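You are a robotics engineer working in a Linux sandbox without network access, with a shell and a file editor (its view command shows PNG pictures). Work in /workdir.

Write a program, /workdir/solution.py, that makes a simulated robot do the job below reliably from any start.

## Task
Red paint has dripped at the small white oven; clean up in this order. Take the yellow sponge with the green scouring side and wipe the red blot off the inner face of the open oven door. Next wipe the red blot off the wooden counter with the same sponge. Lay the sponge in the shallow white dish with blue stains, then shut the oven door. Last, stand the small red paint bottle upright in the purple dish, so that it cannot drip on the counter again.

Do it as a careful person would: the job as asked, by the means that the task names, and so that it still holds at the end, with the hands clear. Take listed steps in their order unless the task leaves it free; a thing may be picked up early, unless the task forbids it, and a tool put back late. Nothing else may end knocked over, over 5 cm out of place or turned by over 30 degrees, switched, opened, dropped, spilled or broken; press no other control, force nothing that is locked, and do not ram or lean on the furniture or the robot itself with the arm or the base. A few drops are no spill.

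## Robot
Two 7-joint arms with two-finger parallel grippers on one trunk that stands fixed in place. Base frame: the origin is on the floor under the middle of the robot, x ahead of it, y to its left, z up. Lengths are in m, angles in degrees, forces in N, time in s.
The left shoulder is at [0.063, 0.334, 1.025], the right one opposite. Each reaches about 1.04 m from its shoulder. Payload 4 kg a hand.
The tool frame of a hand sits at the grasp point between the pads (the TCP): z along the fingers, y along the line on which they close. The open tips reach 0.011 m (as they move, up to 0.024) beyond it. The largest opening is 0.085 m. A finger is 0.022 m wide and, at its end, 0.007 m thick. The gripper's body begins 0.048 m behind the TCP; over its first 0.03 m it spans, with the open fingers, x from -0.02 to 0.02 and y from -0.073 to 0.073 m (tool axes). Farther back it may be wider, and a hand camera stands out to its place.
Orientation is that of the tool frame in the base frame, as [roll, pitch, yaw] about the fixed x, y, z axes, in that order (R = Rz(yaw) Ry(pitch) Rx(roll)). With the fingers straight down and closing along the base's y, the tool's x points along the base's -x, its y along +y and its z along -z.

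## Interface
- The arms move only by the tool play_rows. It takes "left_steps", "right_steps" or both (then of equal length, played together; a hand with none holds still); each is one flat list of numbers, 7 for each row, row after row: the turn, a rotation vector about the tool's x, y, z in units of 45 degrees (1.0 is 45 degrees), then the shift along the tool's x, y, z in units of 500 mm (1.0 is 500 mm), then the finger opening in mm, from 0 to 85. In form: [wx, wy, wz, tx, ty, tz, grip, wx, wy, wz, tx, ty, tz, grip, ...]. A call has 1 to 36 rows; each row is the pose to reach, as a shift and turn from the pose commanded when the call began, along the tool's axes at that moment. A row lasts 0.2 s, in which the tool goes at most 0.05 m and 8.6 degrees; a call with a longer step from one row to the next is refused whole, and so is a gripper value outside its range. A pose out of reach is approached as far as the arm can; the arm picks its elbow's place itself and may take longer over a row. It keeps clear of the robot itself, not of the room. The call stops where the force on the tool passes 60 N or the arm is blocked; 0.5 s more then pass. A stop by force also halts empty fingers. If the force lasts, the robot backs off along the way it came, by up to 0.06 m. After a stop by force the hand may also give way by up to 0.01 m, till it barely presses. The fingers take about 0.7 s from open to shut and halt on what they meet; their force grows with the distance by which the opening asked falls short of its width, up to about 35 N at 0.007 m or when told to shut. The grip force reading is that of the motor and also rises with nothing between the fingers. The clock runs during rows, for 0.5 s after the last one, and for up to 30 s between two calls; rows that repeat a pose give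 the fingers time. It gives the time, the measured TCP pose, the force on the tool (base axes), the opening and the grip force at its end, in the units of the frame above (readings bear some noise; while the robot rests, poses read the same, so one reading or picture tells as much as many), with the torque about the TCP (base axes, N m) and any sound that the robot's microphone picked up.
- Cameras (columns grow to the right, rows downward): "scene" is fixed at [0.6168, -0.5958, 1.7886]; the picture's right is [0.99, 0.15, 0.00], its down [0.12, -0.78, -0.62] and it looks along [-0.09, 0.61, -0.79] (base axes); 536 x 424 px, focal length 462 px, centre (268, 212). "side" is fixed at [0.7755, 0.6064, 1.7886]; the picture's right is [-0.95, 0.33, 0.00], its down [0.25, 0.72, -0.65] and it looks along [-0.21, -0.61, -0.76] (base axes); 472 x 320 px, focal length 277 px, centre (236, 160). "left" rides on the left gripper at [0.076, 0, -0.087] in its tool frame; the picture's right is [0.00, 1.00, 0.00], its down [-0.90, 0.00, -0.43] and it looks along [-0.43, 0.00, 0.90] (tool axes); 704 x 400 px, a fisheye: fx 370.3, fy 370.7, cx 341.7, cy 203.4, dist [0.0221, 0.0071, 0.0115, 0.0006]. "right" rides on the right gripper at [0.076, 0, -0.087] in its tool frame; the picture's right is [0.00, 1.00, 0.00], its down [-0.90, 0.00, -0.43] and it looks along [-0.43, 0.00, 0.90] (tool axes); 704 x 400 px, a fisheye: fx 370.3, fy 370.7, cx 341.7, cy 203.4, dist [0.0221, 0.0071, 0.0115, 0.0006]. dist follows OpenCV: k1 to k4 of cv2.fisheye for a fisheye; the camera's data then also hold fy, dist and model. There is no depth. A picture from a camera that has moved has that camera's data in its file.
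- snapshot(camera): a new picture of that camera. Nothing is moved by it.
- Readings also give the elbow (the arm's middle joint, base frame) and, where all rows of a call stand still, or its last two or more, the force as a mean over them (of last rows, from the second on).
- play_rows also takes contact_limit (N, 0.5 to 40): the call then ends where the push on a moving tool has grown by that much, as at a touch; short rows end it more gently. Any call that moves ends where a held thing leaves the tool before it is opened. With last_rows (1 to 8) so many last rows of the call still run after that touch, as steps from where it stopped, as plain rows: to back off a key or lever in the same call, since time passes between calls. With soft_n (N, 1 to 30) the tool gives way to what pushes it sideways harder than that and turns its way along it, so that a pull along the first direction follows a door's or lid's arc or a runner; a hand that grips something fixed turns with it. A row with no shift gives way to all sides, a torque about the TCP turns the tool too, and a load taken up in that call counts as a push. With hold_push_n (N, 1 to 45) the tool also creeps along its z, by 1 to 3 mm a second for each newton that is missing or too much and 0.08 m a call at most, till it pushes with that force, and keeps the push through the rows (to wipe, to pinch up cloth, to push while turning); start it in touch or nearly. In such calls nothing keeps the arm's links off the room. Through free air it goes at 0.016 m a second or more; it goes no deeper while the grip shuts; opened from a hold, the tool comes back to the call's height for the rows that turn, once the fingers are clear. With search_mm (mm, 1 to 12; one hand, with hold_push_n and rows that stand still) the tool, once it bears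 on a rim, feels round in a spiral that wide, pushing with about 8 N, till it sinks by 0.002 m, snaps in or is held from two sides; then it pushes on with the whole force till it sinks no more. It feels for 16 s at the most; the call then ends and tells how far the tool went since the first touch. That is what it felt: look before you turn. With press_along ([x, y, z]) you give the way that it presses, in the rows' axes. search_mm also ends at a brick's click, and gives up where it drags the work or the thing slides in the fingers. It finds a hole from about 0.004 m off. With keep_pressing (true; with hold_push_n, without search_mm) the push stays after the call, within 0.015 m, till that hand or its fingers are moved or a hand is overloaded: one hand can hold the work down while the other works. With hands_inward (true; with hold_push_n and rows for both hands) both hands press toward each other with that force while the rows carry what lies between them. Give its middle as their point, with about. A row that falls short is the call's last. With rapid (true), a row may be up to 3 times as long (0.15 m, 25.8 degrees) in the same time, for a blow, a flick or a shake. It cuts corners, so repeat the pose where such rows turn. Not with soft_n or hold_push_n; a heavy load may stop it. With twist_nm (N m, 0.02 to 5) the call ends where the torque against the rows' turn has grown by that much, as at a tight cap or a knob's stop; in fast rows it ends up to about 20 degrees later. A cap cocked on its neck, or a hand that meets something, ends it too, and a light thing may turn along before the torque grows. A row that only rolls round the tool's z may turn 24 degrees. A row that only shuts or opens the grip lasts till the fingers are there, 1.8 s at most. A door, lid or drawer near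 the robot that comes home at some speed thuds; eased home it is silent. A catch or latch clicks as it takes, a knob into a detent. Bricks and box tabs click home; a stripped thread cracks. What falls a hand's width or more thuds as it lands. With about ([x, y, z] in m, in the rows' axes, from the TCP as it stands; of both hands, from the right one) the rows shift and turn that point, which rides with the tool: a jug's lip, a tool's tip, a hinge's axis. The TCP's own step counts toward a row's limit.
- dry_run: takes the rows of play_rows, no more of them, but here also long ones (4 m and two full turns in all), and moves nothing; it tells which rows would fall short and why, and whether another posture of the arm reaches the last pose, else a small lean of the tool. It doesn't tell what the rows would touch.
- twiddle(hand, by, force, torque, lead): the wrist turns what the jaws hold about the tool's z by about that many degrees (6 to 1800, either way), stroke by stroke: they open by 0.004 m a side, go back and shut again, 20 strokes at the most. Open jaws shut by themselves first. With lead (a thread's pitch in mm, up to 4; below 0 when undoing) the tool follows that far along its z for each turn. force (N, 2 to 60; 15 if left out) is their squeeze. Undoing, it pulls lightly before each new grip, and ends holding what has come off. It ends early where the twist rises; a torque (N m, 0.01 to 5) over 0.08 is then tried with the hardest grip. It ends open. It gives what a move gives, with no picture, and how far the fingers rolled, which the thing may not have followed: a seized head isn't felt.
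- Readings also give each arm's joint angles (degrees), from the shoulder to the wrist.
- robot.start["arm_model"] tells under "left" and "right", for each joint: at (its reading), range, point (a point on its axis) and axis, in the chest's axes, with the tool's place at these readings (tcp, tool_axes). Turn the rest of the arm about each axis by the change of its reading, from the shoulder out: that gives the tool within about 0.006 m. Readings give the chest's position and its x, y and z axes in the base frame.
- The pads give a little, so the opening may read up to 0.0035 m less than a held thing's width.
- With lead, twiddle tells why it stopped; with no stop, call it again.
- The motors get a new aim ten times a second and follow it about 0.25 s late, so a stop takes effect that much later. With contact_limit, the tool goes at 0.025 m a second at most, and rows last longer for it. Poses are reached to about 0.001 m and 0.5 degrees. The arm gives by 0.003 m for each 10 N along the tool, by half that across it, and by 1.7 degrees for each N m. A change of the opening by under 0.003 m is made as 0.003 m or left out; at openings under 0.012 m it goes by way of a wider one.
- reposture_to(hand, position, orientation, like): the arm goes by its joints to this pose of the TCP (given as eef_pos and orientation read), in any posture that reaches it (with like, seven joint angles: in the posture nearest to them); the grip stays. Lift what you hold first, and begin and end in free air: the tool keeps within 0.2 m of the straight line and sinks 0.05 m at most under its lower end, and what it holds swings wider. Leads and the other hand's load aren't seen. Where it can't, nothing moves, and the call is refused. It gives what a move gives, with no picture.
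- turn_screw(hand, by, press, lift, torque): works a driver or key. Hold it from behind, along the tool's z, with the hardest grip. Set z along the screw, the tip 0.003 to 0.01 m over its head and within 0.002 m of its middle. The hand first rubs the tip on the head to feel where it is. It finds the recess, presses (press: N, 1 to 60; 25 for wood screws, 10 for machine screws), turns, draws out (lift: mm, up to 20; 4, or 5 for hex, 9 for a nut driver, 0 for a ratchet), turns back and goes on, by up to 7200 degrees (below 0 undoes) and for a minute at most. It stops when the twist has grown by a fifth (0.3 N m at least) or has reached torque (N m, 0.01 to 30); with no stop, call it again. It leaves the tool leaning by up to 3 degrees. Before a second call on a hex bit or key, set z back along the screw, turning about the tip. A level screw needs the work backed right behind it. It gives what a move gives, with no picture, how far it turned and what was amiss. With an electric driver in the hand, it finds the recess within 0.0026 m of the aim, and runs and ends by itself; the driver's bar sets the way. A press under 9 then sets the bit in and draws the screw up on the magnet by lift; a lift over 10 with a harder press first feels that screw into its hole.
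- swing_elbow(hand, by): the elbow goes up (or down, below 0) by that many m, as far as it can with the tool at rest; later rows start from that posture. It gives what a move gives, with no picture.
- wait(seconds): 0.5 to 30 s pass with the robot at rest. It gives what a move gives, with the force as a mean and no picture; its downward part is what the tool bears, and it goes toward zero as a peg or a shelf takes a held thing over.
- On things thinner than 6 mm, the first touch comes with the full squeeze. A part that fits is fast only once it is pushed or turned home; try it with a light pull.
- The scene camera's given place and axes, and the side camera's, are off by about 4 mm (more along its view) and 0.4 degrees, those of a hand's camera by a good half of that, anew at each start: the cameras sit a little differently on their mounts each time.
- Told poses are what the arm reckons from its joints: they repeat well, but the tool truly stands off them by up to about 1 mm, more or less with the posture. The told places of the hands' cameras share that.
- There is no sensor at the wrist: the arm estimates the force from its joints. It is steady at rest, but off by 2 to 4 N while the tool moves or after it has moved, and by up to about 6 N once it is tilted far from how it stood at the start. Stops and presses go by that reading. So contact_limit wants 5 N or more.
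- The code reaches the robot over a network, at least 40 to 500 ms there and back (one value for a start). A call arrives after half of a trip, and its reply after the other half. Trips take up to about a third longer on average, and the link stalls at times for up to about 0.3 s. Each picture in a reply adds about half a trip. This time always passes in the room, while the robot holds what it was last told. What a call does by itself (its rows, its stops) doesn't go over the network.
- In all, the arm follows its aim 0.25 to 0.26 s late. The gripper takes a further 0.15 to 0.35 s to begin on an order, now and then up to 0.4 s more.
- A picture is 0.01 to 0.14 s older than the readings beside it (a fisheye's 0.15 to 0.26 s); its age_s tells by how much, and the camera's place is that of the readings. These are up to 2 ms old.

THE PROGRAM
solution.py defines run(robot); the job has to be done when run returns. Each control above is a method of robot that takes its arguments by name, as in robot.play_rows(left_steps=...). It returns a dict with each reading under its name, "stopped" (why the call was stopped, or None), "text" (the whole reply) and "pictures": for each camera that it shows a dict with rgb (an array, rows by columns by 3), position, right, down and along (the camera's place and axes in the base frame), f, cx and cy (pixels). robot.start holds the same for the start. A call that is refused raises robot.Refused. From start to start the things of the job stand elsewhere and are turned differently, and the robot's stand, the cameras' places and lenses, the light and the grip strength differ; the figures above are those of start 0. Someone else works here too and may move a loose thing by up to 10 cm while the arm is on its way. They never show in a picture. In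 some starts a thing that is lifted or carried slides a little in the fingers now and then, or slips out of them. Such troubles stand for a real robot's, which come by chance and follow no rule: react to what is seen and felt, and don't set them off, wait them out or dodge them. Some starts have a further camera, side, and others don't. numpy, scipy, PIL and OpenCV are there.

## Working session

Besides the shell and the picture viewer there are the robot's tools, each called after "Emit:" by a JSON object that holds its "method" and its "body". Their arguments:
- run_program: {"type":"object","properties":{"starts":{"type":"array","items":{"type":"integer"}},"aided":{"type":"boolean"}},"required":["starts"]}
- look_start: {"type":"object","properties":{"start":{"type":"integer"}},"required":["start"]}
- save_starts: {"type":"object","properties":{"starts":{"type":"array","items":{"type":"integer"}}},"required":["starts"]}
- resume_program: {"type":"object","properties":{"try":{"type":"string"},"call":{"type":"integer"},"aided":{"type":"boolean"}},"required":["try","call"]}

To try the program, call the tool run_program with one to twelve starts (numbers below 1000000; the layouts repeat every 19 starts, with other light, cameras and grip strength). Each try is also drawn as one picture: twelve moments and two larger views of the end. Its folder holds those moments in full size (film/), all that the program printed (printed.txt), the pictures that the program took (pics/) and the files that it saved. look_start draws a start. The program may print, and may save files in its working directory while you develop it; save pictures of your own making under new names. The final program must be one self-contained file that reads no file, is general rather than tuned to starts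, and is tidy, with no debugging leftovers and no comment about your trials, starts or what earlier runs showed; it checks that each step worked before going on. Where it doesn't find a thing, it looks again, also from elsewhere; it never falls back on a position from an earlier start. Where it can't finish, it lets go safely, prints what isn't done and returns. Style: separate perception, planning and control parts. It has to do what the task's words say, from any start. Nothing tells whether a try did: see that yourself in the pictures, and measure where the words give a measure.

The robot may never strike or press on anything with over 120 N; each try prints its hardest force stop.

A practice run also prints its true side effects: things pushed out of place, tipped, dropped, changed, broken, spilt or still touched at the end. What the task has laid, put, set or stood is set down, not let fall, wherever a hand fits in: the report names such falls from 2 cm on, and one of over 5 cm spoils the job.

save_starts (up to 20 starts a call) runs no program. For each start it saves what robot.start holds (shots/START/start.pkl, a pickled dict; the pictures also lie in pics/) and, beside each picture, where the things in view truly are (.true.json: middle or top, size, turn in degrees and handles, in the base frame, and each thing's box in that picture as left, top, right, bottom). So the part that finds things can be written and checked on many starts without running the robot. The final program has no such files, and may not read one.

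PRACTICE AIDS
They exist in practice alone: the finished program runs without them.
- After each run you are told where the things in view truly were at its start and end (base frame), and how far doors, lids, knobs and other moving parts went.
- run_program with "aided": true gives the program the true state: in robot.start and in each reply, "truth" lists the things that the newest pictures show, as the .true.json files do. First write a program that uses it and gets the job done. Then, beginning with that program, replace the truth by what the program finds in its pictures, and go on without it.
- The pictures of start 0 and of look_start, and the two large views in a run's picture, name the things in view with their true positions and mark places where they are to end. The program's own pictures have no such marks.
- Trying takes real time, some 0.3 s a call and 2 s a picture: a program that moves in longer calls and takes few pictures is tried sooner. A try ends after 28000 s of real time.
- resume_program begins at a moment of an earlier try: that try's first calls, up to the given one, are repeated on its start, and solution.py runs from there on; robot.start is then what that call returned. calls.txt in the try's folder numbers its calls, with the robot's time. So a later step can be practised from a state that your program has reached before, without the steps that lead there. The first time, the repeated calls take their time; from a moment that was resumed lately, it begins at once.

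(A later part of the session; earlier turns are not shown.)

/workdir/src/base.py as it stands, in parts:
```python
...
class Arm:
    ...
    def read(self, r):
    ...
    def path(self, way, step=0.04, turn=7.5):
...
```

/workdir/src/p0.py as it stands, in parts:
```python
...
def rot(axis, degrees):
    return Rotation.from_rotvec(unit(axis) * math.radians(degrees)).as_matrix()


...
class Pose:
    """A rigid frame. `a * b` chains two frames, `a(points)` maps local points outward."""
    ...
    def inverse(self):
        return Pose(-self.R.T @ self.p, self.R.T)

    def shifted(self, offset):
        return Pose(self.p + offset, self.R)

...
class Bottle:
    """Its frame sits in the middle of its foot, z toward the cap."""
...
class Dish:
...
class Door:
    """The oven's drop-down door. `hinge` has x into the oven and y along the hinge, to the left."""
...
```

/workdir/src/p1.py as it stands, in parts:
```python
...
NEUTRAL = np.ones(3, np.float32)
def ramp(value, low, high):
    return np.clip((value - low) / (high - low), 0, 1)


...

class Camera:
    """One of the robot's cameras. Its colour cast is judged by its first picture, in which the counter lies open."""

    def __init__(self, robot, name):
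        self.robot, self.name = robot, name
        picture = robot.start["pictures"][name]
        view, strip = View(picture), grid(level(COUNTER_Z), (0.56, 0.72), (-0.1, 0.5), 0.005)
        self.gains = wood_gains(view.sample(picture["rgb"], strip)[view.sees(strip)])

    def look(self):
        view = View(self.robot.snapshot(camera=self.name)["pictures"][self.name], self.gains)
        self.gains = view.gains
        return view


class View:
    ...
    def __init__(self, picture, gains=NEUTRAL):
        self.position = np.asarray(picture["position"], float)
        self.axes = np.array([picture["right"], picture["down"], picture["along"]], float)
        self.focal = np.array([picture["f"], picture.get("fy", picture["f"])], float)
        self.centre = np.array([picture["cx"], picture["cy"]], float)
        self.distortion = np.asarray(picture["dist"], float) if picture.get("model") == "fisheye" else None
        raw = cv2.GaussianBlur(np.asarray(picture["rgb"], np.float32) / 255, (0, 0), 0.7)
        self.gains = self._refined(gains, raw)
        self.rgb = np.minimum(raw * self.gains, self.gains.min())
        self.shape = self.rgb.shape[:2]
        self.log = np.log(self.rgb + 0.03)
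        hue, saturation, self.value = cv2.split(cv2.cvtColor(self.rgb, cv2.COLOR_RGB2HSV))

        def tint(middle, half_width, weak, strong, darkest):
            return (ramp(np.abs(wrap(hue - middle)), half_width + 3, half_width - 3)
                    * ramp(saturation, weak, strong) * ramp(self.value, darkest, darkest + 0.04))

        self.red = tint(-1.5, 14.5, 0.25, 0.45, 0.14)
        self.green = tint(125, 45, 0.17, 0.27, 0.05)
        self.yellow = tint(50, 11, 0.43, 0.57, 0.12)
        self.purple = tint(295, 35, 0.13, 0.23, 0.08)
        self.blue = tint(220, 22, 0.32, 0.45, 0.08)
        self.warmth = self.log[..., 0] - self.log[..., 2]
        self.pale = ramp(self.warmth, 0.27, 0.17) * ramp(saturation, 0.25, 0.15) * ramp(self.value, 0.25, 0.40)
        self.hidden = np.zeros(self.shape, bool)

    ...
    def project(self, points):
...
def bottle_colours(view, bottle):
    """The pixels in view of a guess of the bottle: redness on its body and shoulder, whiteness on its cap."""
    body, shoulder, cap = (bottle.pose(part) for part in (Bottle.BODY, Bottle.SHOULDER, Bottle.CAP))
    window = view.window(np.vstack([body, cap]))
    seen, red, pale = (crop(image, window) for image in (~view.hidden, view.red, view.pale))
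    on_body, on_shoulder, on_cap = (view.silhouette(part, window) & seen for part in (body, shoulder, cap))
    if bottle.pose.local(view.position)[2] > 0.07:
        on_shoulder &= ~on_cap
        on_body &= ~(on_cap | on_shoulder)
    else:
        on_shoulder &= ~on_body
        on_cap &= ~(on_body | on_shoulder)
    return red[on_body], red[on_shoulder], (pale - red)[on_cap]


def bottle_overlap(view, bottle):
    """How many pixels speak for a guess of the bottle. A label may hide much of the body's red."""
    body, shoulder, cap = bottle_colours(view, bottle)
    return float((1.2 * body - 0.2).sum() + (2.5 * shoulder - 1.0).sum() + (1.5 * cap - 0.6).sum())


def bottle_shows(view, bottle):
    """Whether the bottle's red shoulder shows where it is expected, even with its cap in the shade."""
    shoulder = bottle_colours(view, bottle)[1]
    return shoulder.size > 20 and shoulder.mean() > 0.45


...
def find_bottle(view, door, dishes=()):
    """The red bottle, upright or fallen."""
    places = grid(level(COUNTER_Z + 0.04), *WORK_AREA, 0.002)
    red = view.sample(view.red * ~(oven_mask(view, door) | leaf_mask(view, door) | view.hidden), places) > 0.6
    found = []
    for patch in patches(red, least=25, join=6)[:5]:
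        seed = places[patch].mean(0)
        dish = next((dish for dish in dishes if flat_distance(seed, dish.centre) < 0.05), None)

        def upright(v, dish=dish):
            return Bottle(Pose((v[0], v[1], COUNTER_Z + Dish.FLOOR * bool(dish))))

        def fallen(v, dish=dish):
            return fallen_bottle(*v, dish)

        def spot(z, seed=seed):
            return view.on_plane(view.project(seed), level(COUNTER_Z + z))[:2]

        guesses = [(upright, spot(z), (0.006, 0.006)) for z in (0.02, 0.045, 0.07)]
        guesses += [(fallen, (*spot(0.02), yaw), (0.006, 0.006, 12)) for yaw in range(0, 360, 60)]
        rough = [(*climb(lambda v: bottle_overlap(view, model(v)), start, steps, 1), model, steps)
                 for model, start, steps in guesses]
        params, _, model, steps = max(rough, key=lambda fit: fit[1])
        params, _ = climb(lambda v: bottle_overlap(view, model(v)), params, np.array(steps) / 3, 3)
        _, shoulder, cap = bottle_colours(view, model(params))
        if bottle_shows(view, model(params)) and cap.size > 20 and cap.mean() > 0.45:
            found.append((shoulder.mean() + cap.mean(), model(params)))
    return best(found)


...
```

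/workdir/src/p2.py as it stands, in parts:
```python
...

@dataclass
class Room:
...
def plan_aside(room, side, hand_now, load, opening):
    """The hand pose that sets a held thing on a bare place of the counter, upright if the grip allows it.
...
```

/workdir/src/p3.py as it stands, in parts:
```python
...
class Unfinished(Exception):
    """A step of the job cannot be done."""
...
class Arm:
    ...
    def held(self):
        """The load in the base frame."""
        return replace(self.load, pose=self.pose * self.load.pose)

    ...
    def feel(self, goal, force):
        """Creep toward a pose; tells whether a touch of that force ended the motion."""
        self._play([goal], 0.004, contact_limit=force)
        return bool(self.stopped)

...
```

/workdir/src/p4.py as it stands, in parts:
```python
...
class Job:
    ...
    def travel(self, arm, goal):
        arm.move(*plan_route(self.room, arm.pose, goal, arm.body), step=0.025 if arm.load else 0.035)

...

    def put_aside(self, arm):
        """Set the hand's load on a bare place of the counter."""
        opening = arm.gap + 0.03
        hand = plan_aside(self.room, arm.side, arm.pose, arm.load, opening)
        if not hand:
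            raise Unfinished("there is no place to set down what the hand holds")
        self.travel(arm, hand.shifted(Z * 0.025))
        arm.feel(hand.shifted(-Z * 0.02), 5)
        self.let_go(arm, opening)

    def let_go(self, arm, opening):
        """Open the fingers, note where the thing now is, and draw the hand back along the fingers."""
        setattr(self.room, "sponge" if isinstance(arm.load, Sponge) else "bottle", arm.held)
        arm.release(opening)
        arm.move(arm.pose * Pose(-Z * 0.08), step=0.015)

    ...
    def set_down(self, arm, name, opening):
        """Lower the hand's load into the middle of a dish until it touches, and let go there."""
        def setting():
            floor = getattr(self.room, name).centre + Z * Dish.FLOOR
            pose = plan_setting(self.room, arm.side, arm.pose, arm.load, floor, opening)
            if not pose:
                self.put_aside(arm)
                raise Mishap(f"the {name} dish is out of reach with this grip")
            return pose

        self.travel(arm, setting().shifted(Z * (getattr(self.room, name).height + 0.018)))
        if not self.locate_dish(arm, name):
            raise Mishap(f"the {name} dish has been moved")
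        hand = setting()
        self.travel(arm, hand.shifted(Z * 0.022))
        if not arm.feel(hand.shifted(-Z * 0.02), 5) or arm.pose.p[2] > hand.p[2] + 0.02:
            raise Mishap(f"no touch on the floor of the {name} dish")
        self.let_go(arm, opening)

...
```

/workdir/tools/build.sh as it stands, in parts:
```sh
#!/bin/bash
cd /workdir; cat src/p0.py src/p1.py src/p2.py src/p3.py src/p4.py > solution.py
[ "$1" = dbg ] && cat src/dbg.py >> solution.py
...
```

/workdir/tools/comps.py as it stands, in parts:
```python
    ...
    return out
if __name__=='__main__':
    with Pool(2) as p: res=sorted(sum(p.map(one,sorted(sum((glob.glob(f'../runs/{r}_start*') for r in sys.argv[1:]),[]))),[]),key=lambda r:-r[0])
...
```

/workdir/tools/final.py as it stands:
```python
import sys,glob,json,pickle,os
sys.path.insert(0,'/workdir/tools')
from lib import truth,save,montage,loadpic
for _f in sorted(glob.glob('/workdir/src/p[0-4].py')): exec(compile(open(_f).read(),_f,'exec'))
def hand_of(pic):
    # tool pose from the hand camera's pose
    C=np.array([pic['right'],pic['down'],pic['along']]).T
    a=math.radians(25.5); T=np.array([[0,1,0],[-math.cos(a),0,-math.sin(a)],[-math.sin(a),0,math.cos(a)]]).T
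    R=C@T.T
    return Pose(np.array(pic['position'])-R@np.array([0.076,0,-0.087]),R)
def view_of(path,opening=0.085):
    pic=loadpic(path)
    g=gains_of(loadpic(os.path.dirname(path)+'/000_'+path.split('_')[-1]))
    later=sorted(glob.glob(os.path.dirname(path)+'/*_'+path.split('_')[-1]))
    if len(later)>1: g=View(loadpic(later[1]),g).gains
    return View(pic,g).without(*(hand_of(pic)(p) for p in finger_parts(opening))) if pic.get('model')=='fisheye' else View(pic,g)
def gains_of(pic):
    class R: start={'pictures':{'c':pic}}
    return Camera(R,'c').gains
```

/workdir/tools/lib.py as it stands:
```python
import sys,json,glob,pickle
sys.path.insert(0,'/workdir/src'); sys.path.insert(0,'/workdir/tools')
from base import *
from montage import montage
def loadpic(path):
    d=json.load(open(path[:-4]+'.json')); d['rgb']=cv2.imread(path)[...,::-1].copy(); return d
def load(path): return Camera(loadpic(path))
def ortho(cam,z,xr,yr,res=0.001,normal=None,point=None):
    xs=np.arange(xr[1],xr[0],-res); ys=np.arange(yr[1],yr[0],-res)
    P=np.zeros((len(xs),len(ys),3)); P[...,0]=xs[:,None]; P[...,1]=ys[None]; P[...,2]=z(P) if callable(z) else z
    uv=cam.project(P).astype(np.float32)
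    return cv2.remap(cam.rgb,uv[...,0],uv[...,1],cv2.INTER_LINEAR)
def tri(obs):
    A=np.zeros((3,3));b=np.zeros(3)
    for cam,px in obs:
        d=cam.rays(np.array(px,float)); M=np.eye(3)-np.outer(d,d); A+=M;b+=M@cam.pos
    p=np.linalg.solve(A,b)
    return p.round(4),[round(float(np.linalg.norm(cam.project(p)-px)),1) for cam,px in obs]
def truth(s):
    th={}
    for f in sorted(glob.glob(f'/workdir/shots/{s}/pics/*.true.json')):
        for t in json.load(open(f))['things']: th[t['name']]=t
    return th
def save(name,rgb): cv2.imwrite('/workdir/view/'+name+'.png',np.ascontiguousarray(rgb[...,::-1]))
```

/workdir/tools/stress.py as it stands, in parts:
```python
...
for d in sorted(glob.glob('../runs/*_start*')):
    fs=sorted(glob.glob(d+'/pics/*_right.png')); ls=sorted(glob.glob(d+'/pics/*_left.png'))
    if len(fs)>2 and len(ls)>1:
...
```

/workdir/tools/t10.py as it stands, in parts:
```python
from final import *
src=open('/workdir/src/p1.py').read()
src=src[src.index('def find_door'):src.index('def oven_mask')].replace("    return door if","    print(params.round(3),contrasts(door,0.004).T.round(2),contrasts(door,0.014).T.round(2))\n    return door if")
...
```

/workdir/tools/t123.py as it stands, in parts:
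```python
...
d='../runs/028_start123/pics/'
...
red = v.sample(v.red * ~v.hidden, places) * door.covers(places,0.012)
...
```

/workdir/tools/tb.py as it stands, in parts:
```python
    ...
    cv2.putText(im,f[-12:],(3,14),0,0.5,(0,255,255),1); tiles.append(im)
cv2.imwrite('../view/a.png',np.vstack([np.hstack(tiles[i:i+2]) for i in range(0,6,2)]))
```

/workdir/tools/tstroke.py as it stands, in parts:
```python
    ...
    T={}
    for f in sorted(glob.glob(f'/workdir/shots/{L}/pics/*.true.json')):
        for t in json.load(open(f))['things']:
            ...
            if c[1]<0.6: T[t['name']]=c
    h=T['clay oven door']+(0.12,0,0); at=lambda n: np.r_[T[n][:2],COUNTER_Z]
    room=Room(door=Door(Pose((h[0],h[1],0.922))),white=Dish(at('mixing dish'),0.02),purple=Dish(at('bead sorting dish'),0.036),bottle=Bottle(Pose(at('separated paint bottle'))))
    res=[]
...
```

View /workdir/view/a.png

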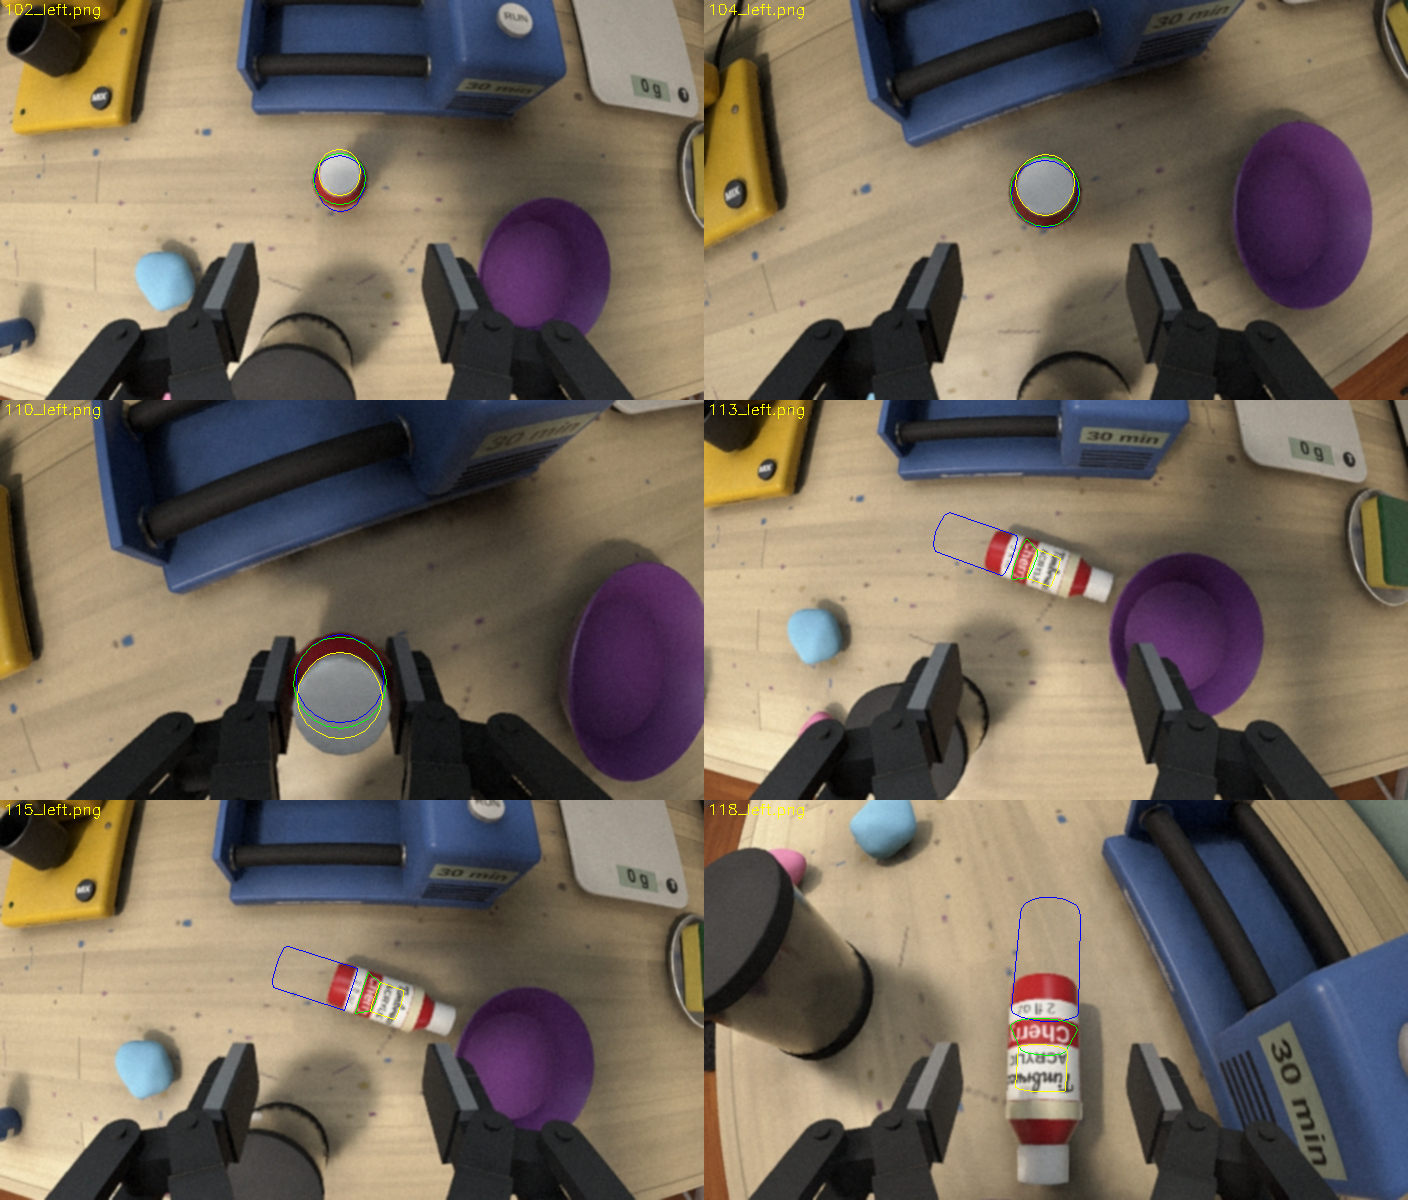

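```bash
cd /workdir; cp -r src old/src_030; python3 - <<'E'
def sub(p,a,b):
    s=open(p).read(); assert s.count(a)==1,(p,a,s.count(a)); open(p,'w').write(s.replace(a,b))
sub('src/p1.py','''    """The pixels in view of a guess of the bottle: redness on its body and shoulder, whiteness on its cap."""
''','''    """How well the pixels of a guess of the bottle match: a red body with a white label, red shoulder, white cap."""
''')
sub('src/p1.py','''    return red[on_body], red[on_shoulder], (pale - red)[on_cap]
''','''    return np.maximum(red, 0.7 * pale)[on_body], red[on_shoulder], (pale - red)[on_cap]
''')
sub('src/p1.py','''    """How many pixels speak for a guess of the bottle. A label may hide much of the body's red."""
    body, shoulder, cap = bottle_colours(view, bottle)
    return float((1.2 * body - 0.2).sum()''','''    """How many pixels speak for a guess of the bottle, less those that speak against it."""
    body, shoulder, cap = bottle_colours(view, bottle)
    return float((1.4 * body - 0.4).sum()''')
sub('src/p1.py','''        guesses += [(fallen, (*spot(0.02), yaw), (0.006, 0.006, 12)) for yaw in range(0, 360, 60)]
''','''        guesses += [(fallen, (*(spot(0.02) + rot(Z, yaw)[:2, 0] * along), yaw), (0.006, 0.006, 12))
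                    for yaw in range(0, 360, 60) for along in (-0.033, 0, 0.022)]
''')
sub('src/p1.py','''        _, shoulder, cap = bottle_colours(view, model(params))
        if bottle_shows(view, model(params)) and cap.size > 20 and cap.mean() > 0.45:
            found.append((shoulder.mean() + cap.mean(), model(params)))
''','''        body, shoulder, cap = bottle_colours(view, model(params))
        if bottle_shows(view, model(params)) and cap.size > 20 and cap.mean() > 0.45:
            found.append((np.concatenate([body, shoulder, cap]).mean() + shoulder.mean(), model(params)))
''')
sub('src/p4.py','''    def put_aside(self, arm):
        """Set the hand's load on a bare place of the counter."""
        opening = arm.gap + 0.03
        hand = plan_aside(self.room, arm.side, arm.pose, arm.load, opening)
        if not hand:
            raise Unfinished("there is no place to set down what the hand holds")
        self.travel(arm, hand.shifted(Z * 0.025))
        arm.feel(hand.shifted(-Z * 0.02), 5)
        self.let_go(arm, opening)
''','''    def touch_down(self, arm, hand):
        """Lower the hand's load to a pose; tells whether it touched. If not, it sits higher in the fingers."""
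        self.travel(arm, hand.shifted(Z * 0.022))
        touched = arm.feel(hand.shifted(-Z * 0.02), 5)
        if not touched:
            arm.load = replace(arm.load, pose=arm.pose.inverse() * arm.held.pose.shifted(Z * 0.025))
        return touched

    def put_aside(self, arm):
        """Set the hand's load on a bare place of the counter."""
        opening = arm.gap + 0.03
        for _ in range(3):
            hand = plan_aside(self.room, arm.side, arm.pose, arm.load, opening)
            if not hand:
                raise Unfinished("there is no place to set down what the hand holds")
            if self.touch_down(arm, hand):
                break
        self.let_go(arm, opening)
''')
sub('src/p4.py','''        self.travel(arm, hand.shifted(Z * 0.022))
        if not arm.feel(hand.shifted(-Z * 0.02), 5) or arm.pose.p[2] > hand.p[2] + 0.02:
''','''        if not self.touch_down(arm, hand) or arm.pose.p[2] > hand.p[2] + 0.02:
''')
E
awk 'length>120{print FILENAME": "FNR": "$0}' src/p*.py
grep -lE "find_bottle Bottle\(.* up \[.*, 0\.[0-7][0-9]*\]\)" runs/*/log.txt | tr '\n' ' '; grep -h "find_bottle" runs/030_start124/log.txt | sed 's/.*cpu//' | tr '\n' ' '; cat src/x3.py src/x4.py | head -90
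```

```text
runs/016_start1/log.txt runs/016_start2/log.txt runs/016_start3/log.txt runs/016_start8/log.txt runs/017_start0/log.txt runs/026_start0/log.txt runs/030_start124/log.txt  0.3  0.3  0.3  0.2  0.2  0.1  0.1  0.2  0.2  0.2 
def run(robot):
    robot = _Spy(robot)
    job = Job(robot); arm = job.left; room = job.room
    job.survey()
    job.shut_door()
    seed = int(abs(room.bottle.pose.p[0] * 1e5)) % 360
    def tr():
        t = [t for t in robot.snapshot(camera="scene")["truth"] if "paint bottle" in t["name"] and t["centre"][1] < 0.6]
        return [{k: v for k, v in u.items() if k in ("centre", "tilt", "top_z")} for u in t]
    home = room.bottle.pose.p.copy()
    for k in range(3):
        d = seed + 120 * k
        try:
            job.fetch_bottle()
            places = grid(level(0.9), (0.60, 0.70), (0.0, 0.3), 0.02).reshape(-1, 3)
            way = rot(Z, d) @ X
            place = max(places, key=lambda p: min(room.clearance([Pose(p + way * s) for s in (-0.045, 0, 0.045)], [Z * 0.02]), 0.05) - 0.05 * flat_distance(p, home)) - way * 0.045
            hand = plan_setting(room, "left", arm.pose, arm.load, place, BOTTLE_OPEN)
            job.travel(arm, hand.shifted(Z * 0.02))
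            T = Pose(place, rot(np.cross(Z, way), 28)) * Pose(-place)
            tipped = (T * hand).shifted(Z * 0.010)
            _log("EXP tip", d % 360, "clear", room.clearance([tipped], hand_points(BOTTLE_OPEN)))
            arm.move(tipped, step=0.01)
            arm.load = None
            arm.set_fingers(WIDE)
            arm.move(arm.pose * Pose(-Z * 0.1), step=0.02)
            _log("EXP lying", tr())
            job.stand_bottle()
            _log("EXP ok", tr())
            print("ok", d % 360)
        except (Unfinished, Mishap, robot.Refused) as e:
            _log("EXP failed", e, tr())
            print("failed", d % 360, e)
            break
    job.clear_hands()

class _Dropper:
    """practice only: opens the fingers in chosen loaded calls"""
    def __init__(self, robot):
        self._r = robot
        self.rng = np.random.default_rng(int(np.asarray(robot.start["pictures"]["scene"]["rgb"], np.int64).sum()) % 100000 + 1)
        self.n = {"left": 0, "right": 0}
        self.at = {"right": [int(self.rng.integers(1, 10)), int(self.rng.integers(13, 27))], "left": [int(self.rng.integers(1, 5))]}
        _log("EXP plan", self.at)
    def __getattr__(self, name):
        v = getattr(self._r, name)
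        if name != "play_rows": return v
        def call(**k):
            side = "left" if "left_steps" in k else "right"
            arm = getattr(LOG["job"], side)
            if arm.load:
                self.n[side] += 1
                if self.n[side] in self.at[side]:
                    rows = np.array(k[side + "_steps"]).reshape(-1, 7)
                    i = int(self.rng.integers(0, max(1, len(rows) - 3)))
                    rows[i:, 6] += 26
                    k[side + "_steps"] = rows.ravel().tolist()
                    _log("EXP drop", side, i, len(rows))
            return v(**k)
        return call
def run(robot):
    _run(_Dropper(_Spy(robot)))
```

```bash
cd /workdir/tools; ls ../runs | sed 's/_.*//' | uniq -c | tr '\n' ' '; cat > tb2.py <<'E'
from final import *
from multiprocessing import Pool
OLD={}
for _f in sorted(glob.glob('/workdir/old/src_030/p[0-1].py')): exec(compile(open(_f).read().replace('@dataclass','@dataclass'),_f,'exec'),OLD.setdefault('g',{'__name__':'final'}))
def one(d):
    L=int(d.split('start')[-1])%19; T={}
    for f in sorted(glob.glob(f'/workdir/shots/{L}/pics/*.true.json')):
        for t in json.load(open(f))['things']:
            c=np.array(t['centre'])
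            if c[1]<0.6: T[t['name']]=c
    h=T['clay oven door']+(0.12,0,0); door=Door(Pose((h[0],h[1],0.922)),0.0)
    dishes=[Dish(np.r_[T['mixing dish'][:2],0.9],0.02),Dish(np.r_[T['bead sorting dish'][:2],0.9],0.036)]
    out=[]
    for f in sorted(glob.glob(d+'/pics/*_left.png'))[1:]:
        v=view_of(f,0.06)
        if v.position[2]>1.3: continue
        a,b=OLD['g']['find_bottle'](v,door,dishes),find_bottle(v,door,dishes)
        same=(a is None and b is None) or (a is not None and b is not None and np.linalg.norm(a.middle-b.middle)<0.004 and a.pose.R[:,2]@b.pose.R[:,2]>0.98)
        if same and (b is None or b.upright): out.append(None); continue
        im=(v.rgb[...,::-1]*255).astype(np.uint8).copy()
        for x,c in ((a,(255,0,0)),(b,(0,255,0))):
            if x:
                for part in (Bottle.BODY,Bottle.CAP): cv2.polylines(im,[cv2.convexHull(v.project(x.pose(part)).astype(np.int32))],True,c,1)
        c=v.project((b or a).middle); t=cv2.resize(cv2.getRectSubPix(im,(260,260),tuple(map(float,np.clip(c,0,(703,399))))),(170,170),interpolation=cv2.INTER_AREA)
        cv2.putText(t,d.split('/')[-1].replace('_start',':')+':'+os.path.basename(f)[:3]+('' if same else ' D'),(2,12),0,0.4,(0,255,255),1); out.append((same,t))
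    return out
if __name__=='__main__':
    with Pool(2) as p: res=sum(p.map(one,sorted(sum((glob.glob(f'../runs/{r}*') for r in sys.argv[1:]),[])),1),[])
    tiles=[t for s,t in sorted((r for r in res if r),key=lambda r:r[0])]; print(len(res),len(tiles),sum(1 for r in res if r and not r[0]))
    tiles=tiles[:48]
    while len(tiles)%8: tiles.append(tiles[0]*0)
    cv2.imwrite('../view/a.png',np.vstack([np.hstack(tiles[i:i+8]) for i in range(0,len(tiles),8)]))
E
export OMP_NUM_THREADS=1 OPENBLAS_NUM_THREADS=1; time python3 tb2.py 016 017 026 030 028
```

```text
      1 002       1 003       4 004       1 005       1 006       1 007      10 008       2 009       1 010       6 011      12 012       1 013       1 014      10 015       4 016       8 017       1 018       1 019       1 020       1 021       1 022       1 023       1 024       1 025       1 026      10 027      10 028       4 029       4 030 multiprocessing.pool.RemoteTraceback: 
"""
Traceback (most recent call last):
  File "/workdir/tools/tb2.py", line 15, in one
    v=view_of(f,0.06)
  File "/workdir/tools/final.py", line 13, in view_of
    g=gains_of(loadpic(os.path.dirname(path)+'/000_'+path.split('_')[-1]))
               ~~~~~~~^^^^^^^^^^^^^^^^^^^^^^^^^^^^^^^^^^^^^^^^^^^^^^^^^^^
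  File "/workdir/tools/lib.py", line 6, in loadpic
    d=json.load(open(path[:-4]+'.json')); d['rgb']=cv2.imread(path)[...,::-1].copy(); return d
                ~~~~^^^^^^^^^^^^^^^^^^^
FileNotFoundError: [Errno 2] No such file or directory: '../runs/026_start0/pics/000_left.json'
"""

The above exception was the direct cause of the following exception:

Traceback (most recent call last):
  File "/workdir/tools/tb2.py", line 28, in <module>
    with Pool(2) as p: res=sum(p.map(one,sorted(sum((glob.glob(f'../runs/{r}*') for r in sys.argv[1:]),[])),1),[])
                               ~~~~~^^^^^^^^^^^^^^^^^^^^^^^^^^^^^^^^^^^^^^^^^^^^^^^^^^^^^^^^^^^^^^^^^^^^^^^^^^
FileNotFoundError: [Errno 2] No such file or directory: '../runs/026_start0/pics/000_left.json'

real	1m30.981s
user	2m56.292s
sys	0m1.319s
```

View /workdir/view/a.png

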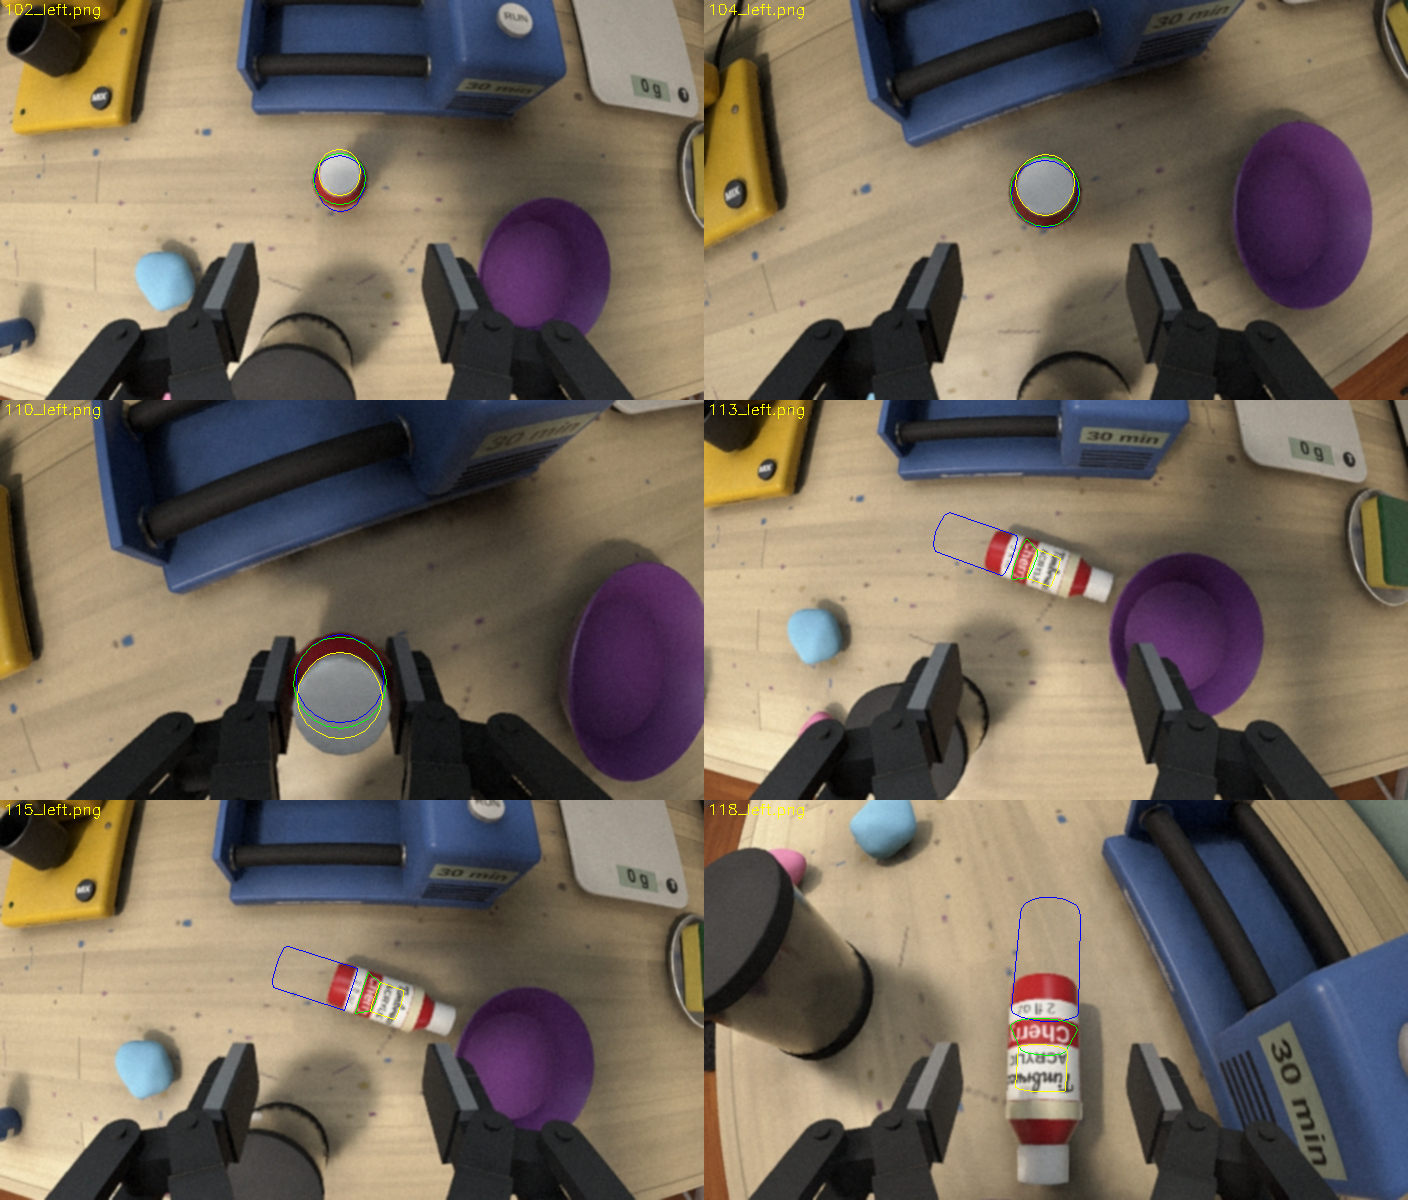

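```bash
cd /workdir/tools; python3 - <<'E'
s=open('final.py').read()
s=s.replace("""    g=gains_of(loadpic(os.path.dirname(path)+'/000_'+path.split('_')[-1]))
""","""    first=os.path.dirname(path)+'/000_'+path.split('_')[-1]
    g=gains_of(loadpic(first)) if os.path.exists(first) else NEUTRAL
""")
open('final.py','w').write(s)
E
export OMP_NUM_THREADS=1 OPENBLAS_NUM_THREADS=1; rm ../view/a.png; time python3 tb2.py 016 017 026 030 028
```

```text
287 73 14
real	1m32.245s
user	3m0.354s
sys	0m1.156s
```

View /workdir/view/a.png

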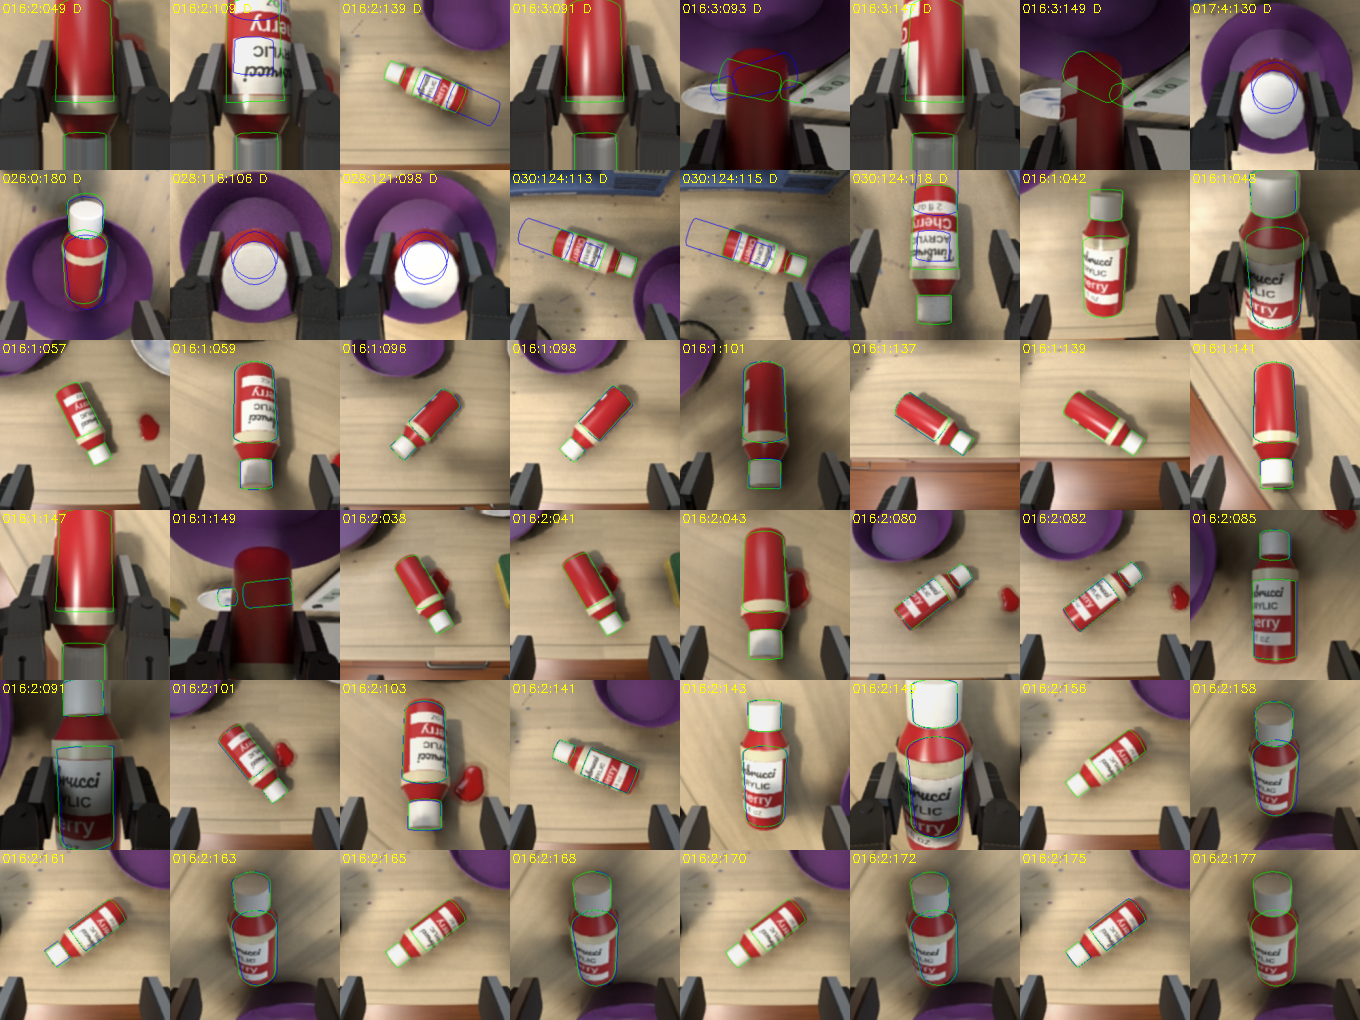

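```bash
cd /workdir; cat src/x6.py; sed -n '84,90p' runs/030_start124/calls.txt | cut -c1-200; cd tools; export OMP_NUM_THREADS=1 OPENBLAS_NUM_THREADS=1; timeout 500 python3 stress.py 0 3
```

```text
def run(robot):
    robot = _Spy(robot)
    robot.start.setdefault("pictures", {})
    job = Job(robot); arm = job.left
    job.room = Room(Door(Pose([0.787, -0.311, 0.922]), 0.0), None, Dish(np.array([0.77, -0.05, 0.9]), 0.02), Dish(np.array([0.697, 0.279, 0.9]), 0.036), None, Bottle(Pose([0.69, 0.28, 0.9])))
    cells = np.zeros((150, 350), bool); cells |= np.hypot(*(np.mgrid[:150, :350] * 0.004 + np.array([0.4 - 0.61, -0.7 - 0.41])[:, None, None])) < 0.047
    job.room.clutter = Clutter(cells)
    job.stand_bottle()
    job.clear_hands()
84 201.1 s play_rows
85 201.3 s snapshot
86 203.2 s play_rows
87 205.7 s play_rows
88 205.9 s snapshot
89 207.9 s play_rows
90 208.1 s snapshot
60 wood r/g b/g g n: min [   1.03    0.69    0.45 5121.  ] med [   1.11    0.82    0.62 7155.  ] max [   1.47    0.88    0.81 9149.  ]
62 0  purple:WRONG0.008
41 3 (1.47 0.58 0.55)(0.88 1.04 0.75) bottle:WRONG0.041 bottle:WRONG-fallen
49 3 (0.84 1.02 0.78)(1.50 0.68 0.63) white:miss
53 3 (1.62 0.55 0.69)(0.94 1.09 0.64) bottle:WRONG0.036 bottle:WRONG-fallen
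62 3 (1.02 1.00 0.72)(0.85 0.91 0.73) purple:WRONG0.008
63 3 (1.61 0.56 0.78)(1.44 0.69 0.53) white:miss
74 3 (0.97 0.94 0.46)(0.88 1.01 0.78) bottle:WRONG0.034 bottle:WRONG-fallen
2 3 (1.45 0.57 0.48)(1.06 0.93 0.79) bottle:miss
79 3 (0.93 0.91 0.47)(0.86 0.91 0.79) bottle:miss
88 3 (1.60 0.64 0.79)(1.49 0.62 0.79) bottle:miss doorblot:WRONG0.023
125 3 (0.87 1.09 0.77)(1.61 0.61 0.70) white:miss bottle:WRONG0.023 bottle:WRONG-fallen
120 cases
```

```bash
cd /workdir; python3 - <<'E'
def sub(p,a,b):
    s=open(p).read(); assert s.count(a)==1,(p,a,s.count(a)); open(p,'w').write(s.replace(a,b))
sub('src/p1.py','''        self.rgb = np.minimum(raw * self.gains, self.gains.min())
''','''        self.rgb = balance(raw, self.gains)
''')
sub('src/p1.py','''class Camera:
''','''def balance(raw, gains):
    """Apply the gains to a picture. A saturated channel is raised to the brightest one, so that white stays white."""
    rgb = np.minimum(raw * gains, 1)
    return rgb + ramp(raw, 0.94, 0.99) * (rgb.max(-1, keepdims=True) - rgb)


class Camera:
''')
sub('src/p1.py','np.maximum(red, 0.7 * pale)','np.maximum(red, 0.4 * pale)')
E
awk 'length>120{print FILENAME": "FNR": "$0}' src/p*.py
cd tools; export OMP_NUM_THREADS=1 OPENBLAS_NUM_THREADS=1; timeout 400 python3 stress.py 0 3 4; rm ../view/a.png; timeout 170 python3 tb2.py 016 017 026 030 028
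```

```text
60 wood r/g b/g g n: min [   1.03    0.69    0.45 5121.  ] med [   1.11    0.82    0.62 7155.  ] max [   1.47    0.88    0.81 9149.  ]
62 0  purple:WRONG0.008
53 3 (1.62 0.55 0.69)(0.94 1.09 0.64) white:miss
62 3 (1.02 1.00 0.72)(0.85 0.91 0.73) purple:WRONG0.008
88 3 (1.60 0.64 0.79)(1.49 0.62 0.79) bottle:miss doorblot:WRONG0.023
62 4 (1.57 0.59 0.72)(1.51 0.66 0.47) purple:WRONG0.008
88 4 (1.65 0.55 0.74)(1.42 0.65 0.42) doorblot:miss
180 cases
287 71 11
```

View /workdir/view/a.png

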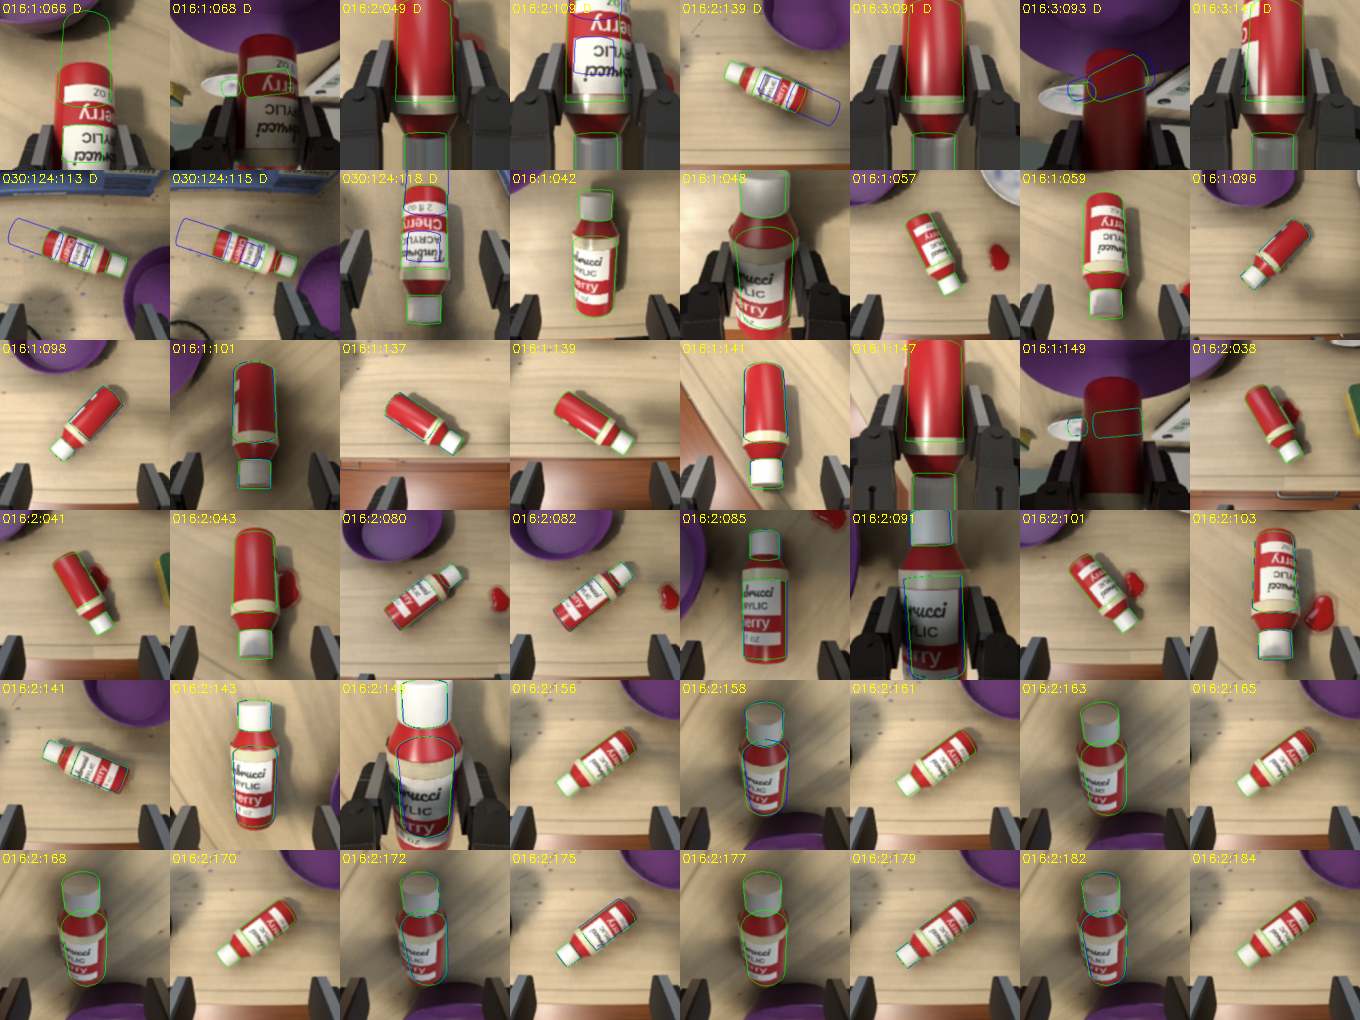

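```bash
cd /workdir; ls; ls src tools; cat tools/build.sh; wc -l src/*.py
```

```text
old
pics
runs
shots
solution.py
src
start0
tools
view
src:
base.py
dbg.py
dev.py
e1.py
e2.py
e3.py
e4.py
e5.py
p0.py
p1.py
p2.py
p3.py
p4.py
x1.py
x2.py
x3.py
x4.py
x5.py
x6.py

tools:
brief.sh
build.sh
cast.py
cast2.py
comps.py
crops.py
evalp.py
final.py
lib.py
marks.py
montage.py
sheet.py
stress.py
t1.py
t10.py
t11.py
t123.py
t2.py
t3.py
t4.py
t5.py
t6.py
t7.py
t8.py
t9.py
tb.py
tb2.py
tblot.py
tblot2.py
tstroke.py
tstroke2.py
x5.sh
#!/bin/bash
cd /workdir; cat src/p0.py src/p1.py src/p2.py src/p3.py src/p4.py > solution.py
[ "$1" = dbg ] && cat src/dbg.py >> solution.py
python3 -m py_compile solution.py && rm -rf __pycache__; wc -l solution.py
  162 src/base.py
   74 src/dbg.py
   16 src/dev.py
   11 src/e1.py
   35 src/e2.py
   31 src/e3.py
   45 src/e4.py
   15 src/e5.py
  285 src/p0.py
  455 src/p1.py
  282 src/p2.py
  107 src/p3.py
  396 src/p4.py
   28 src/x1.py
   27 src/x2.py
   36 src/x3.py
   27 src/x4.py
   27 src/x5.py
   10 src/x6.py
 2069 total
```

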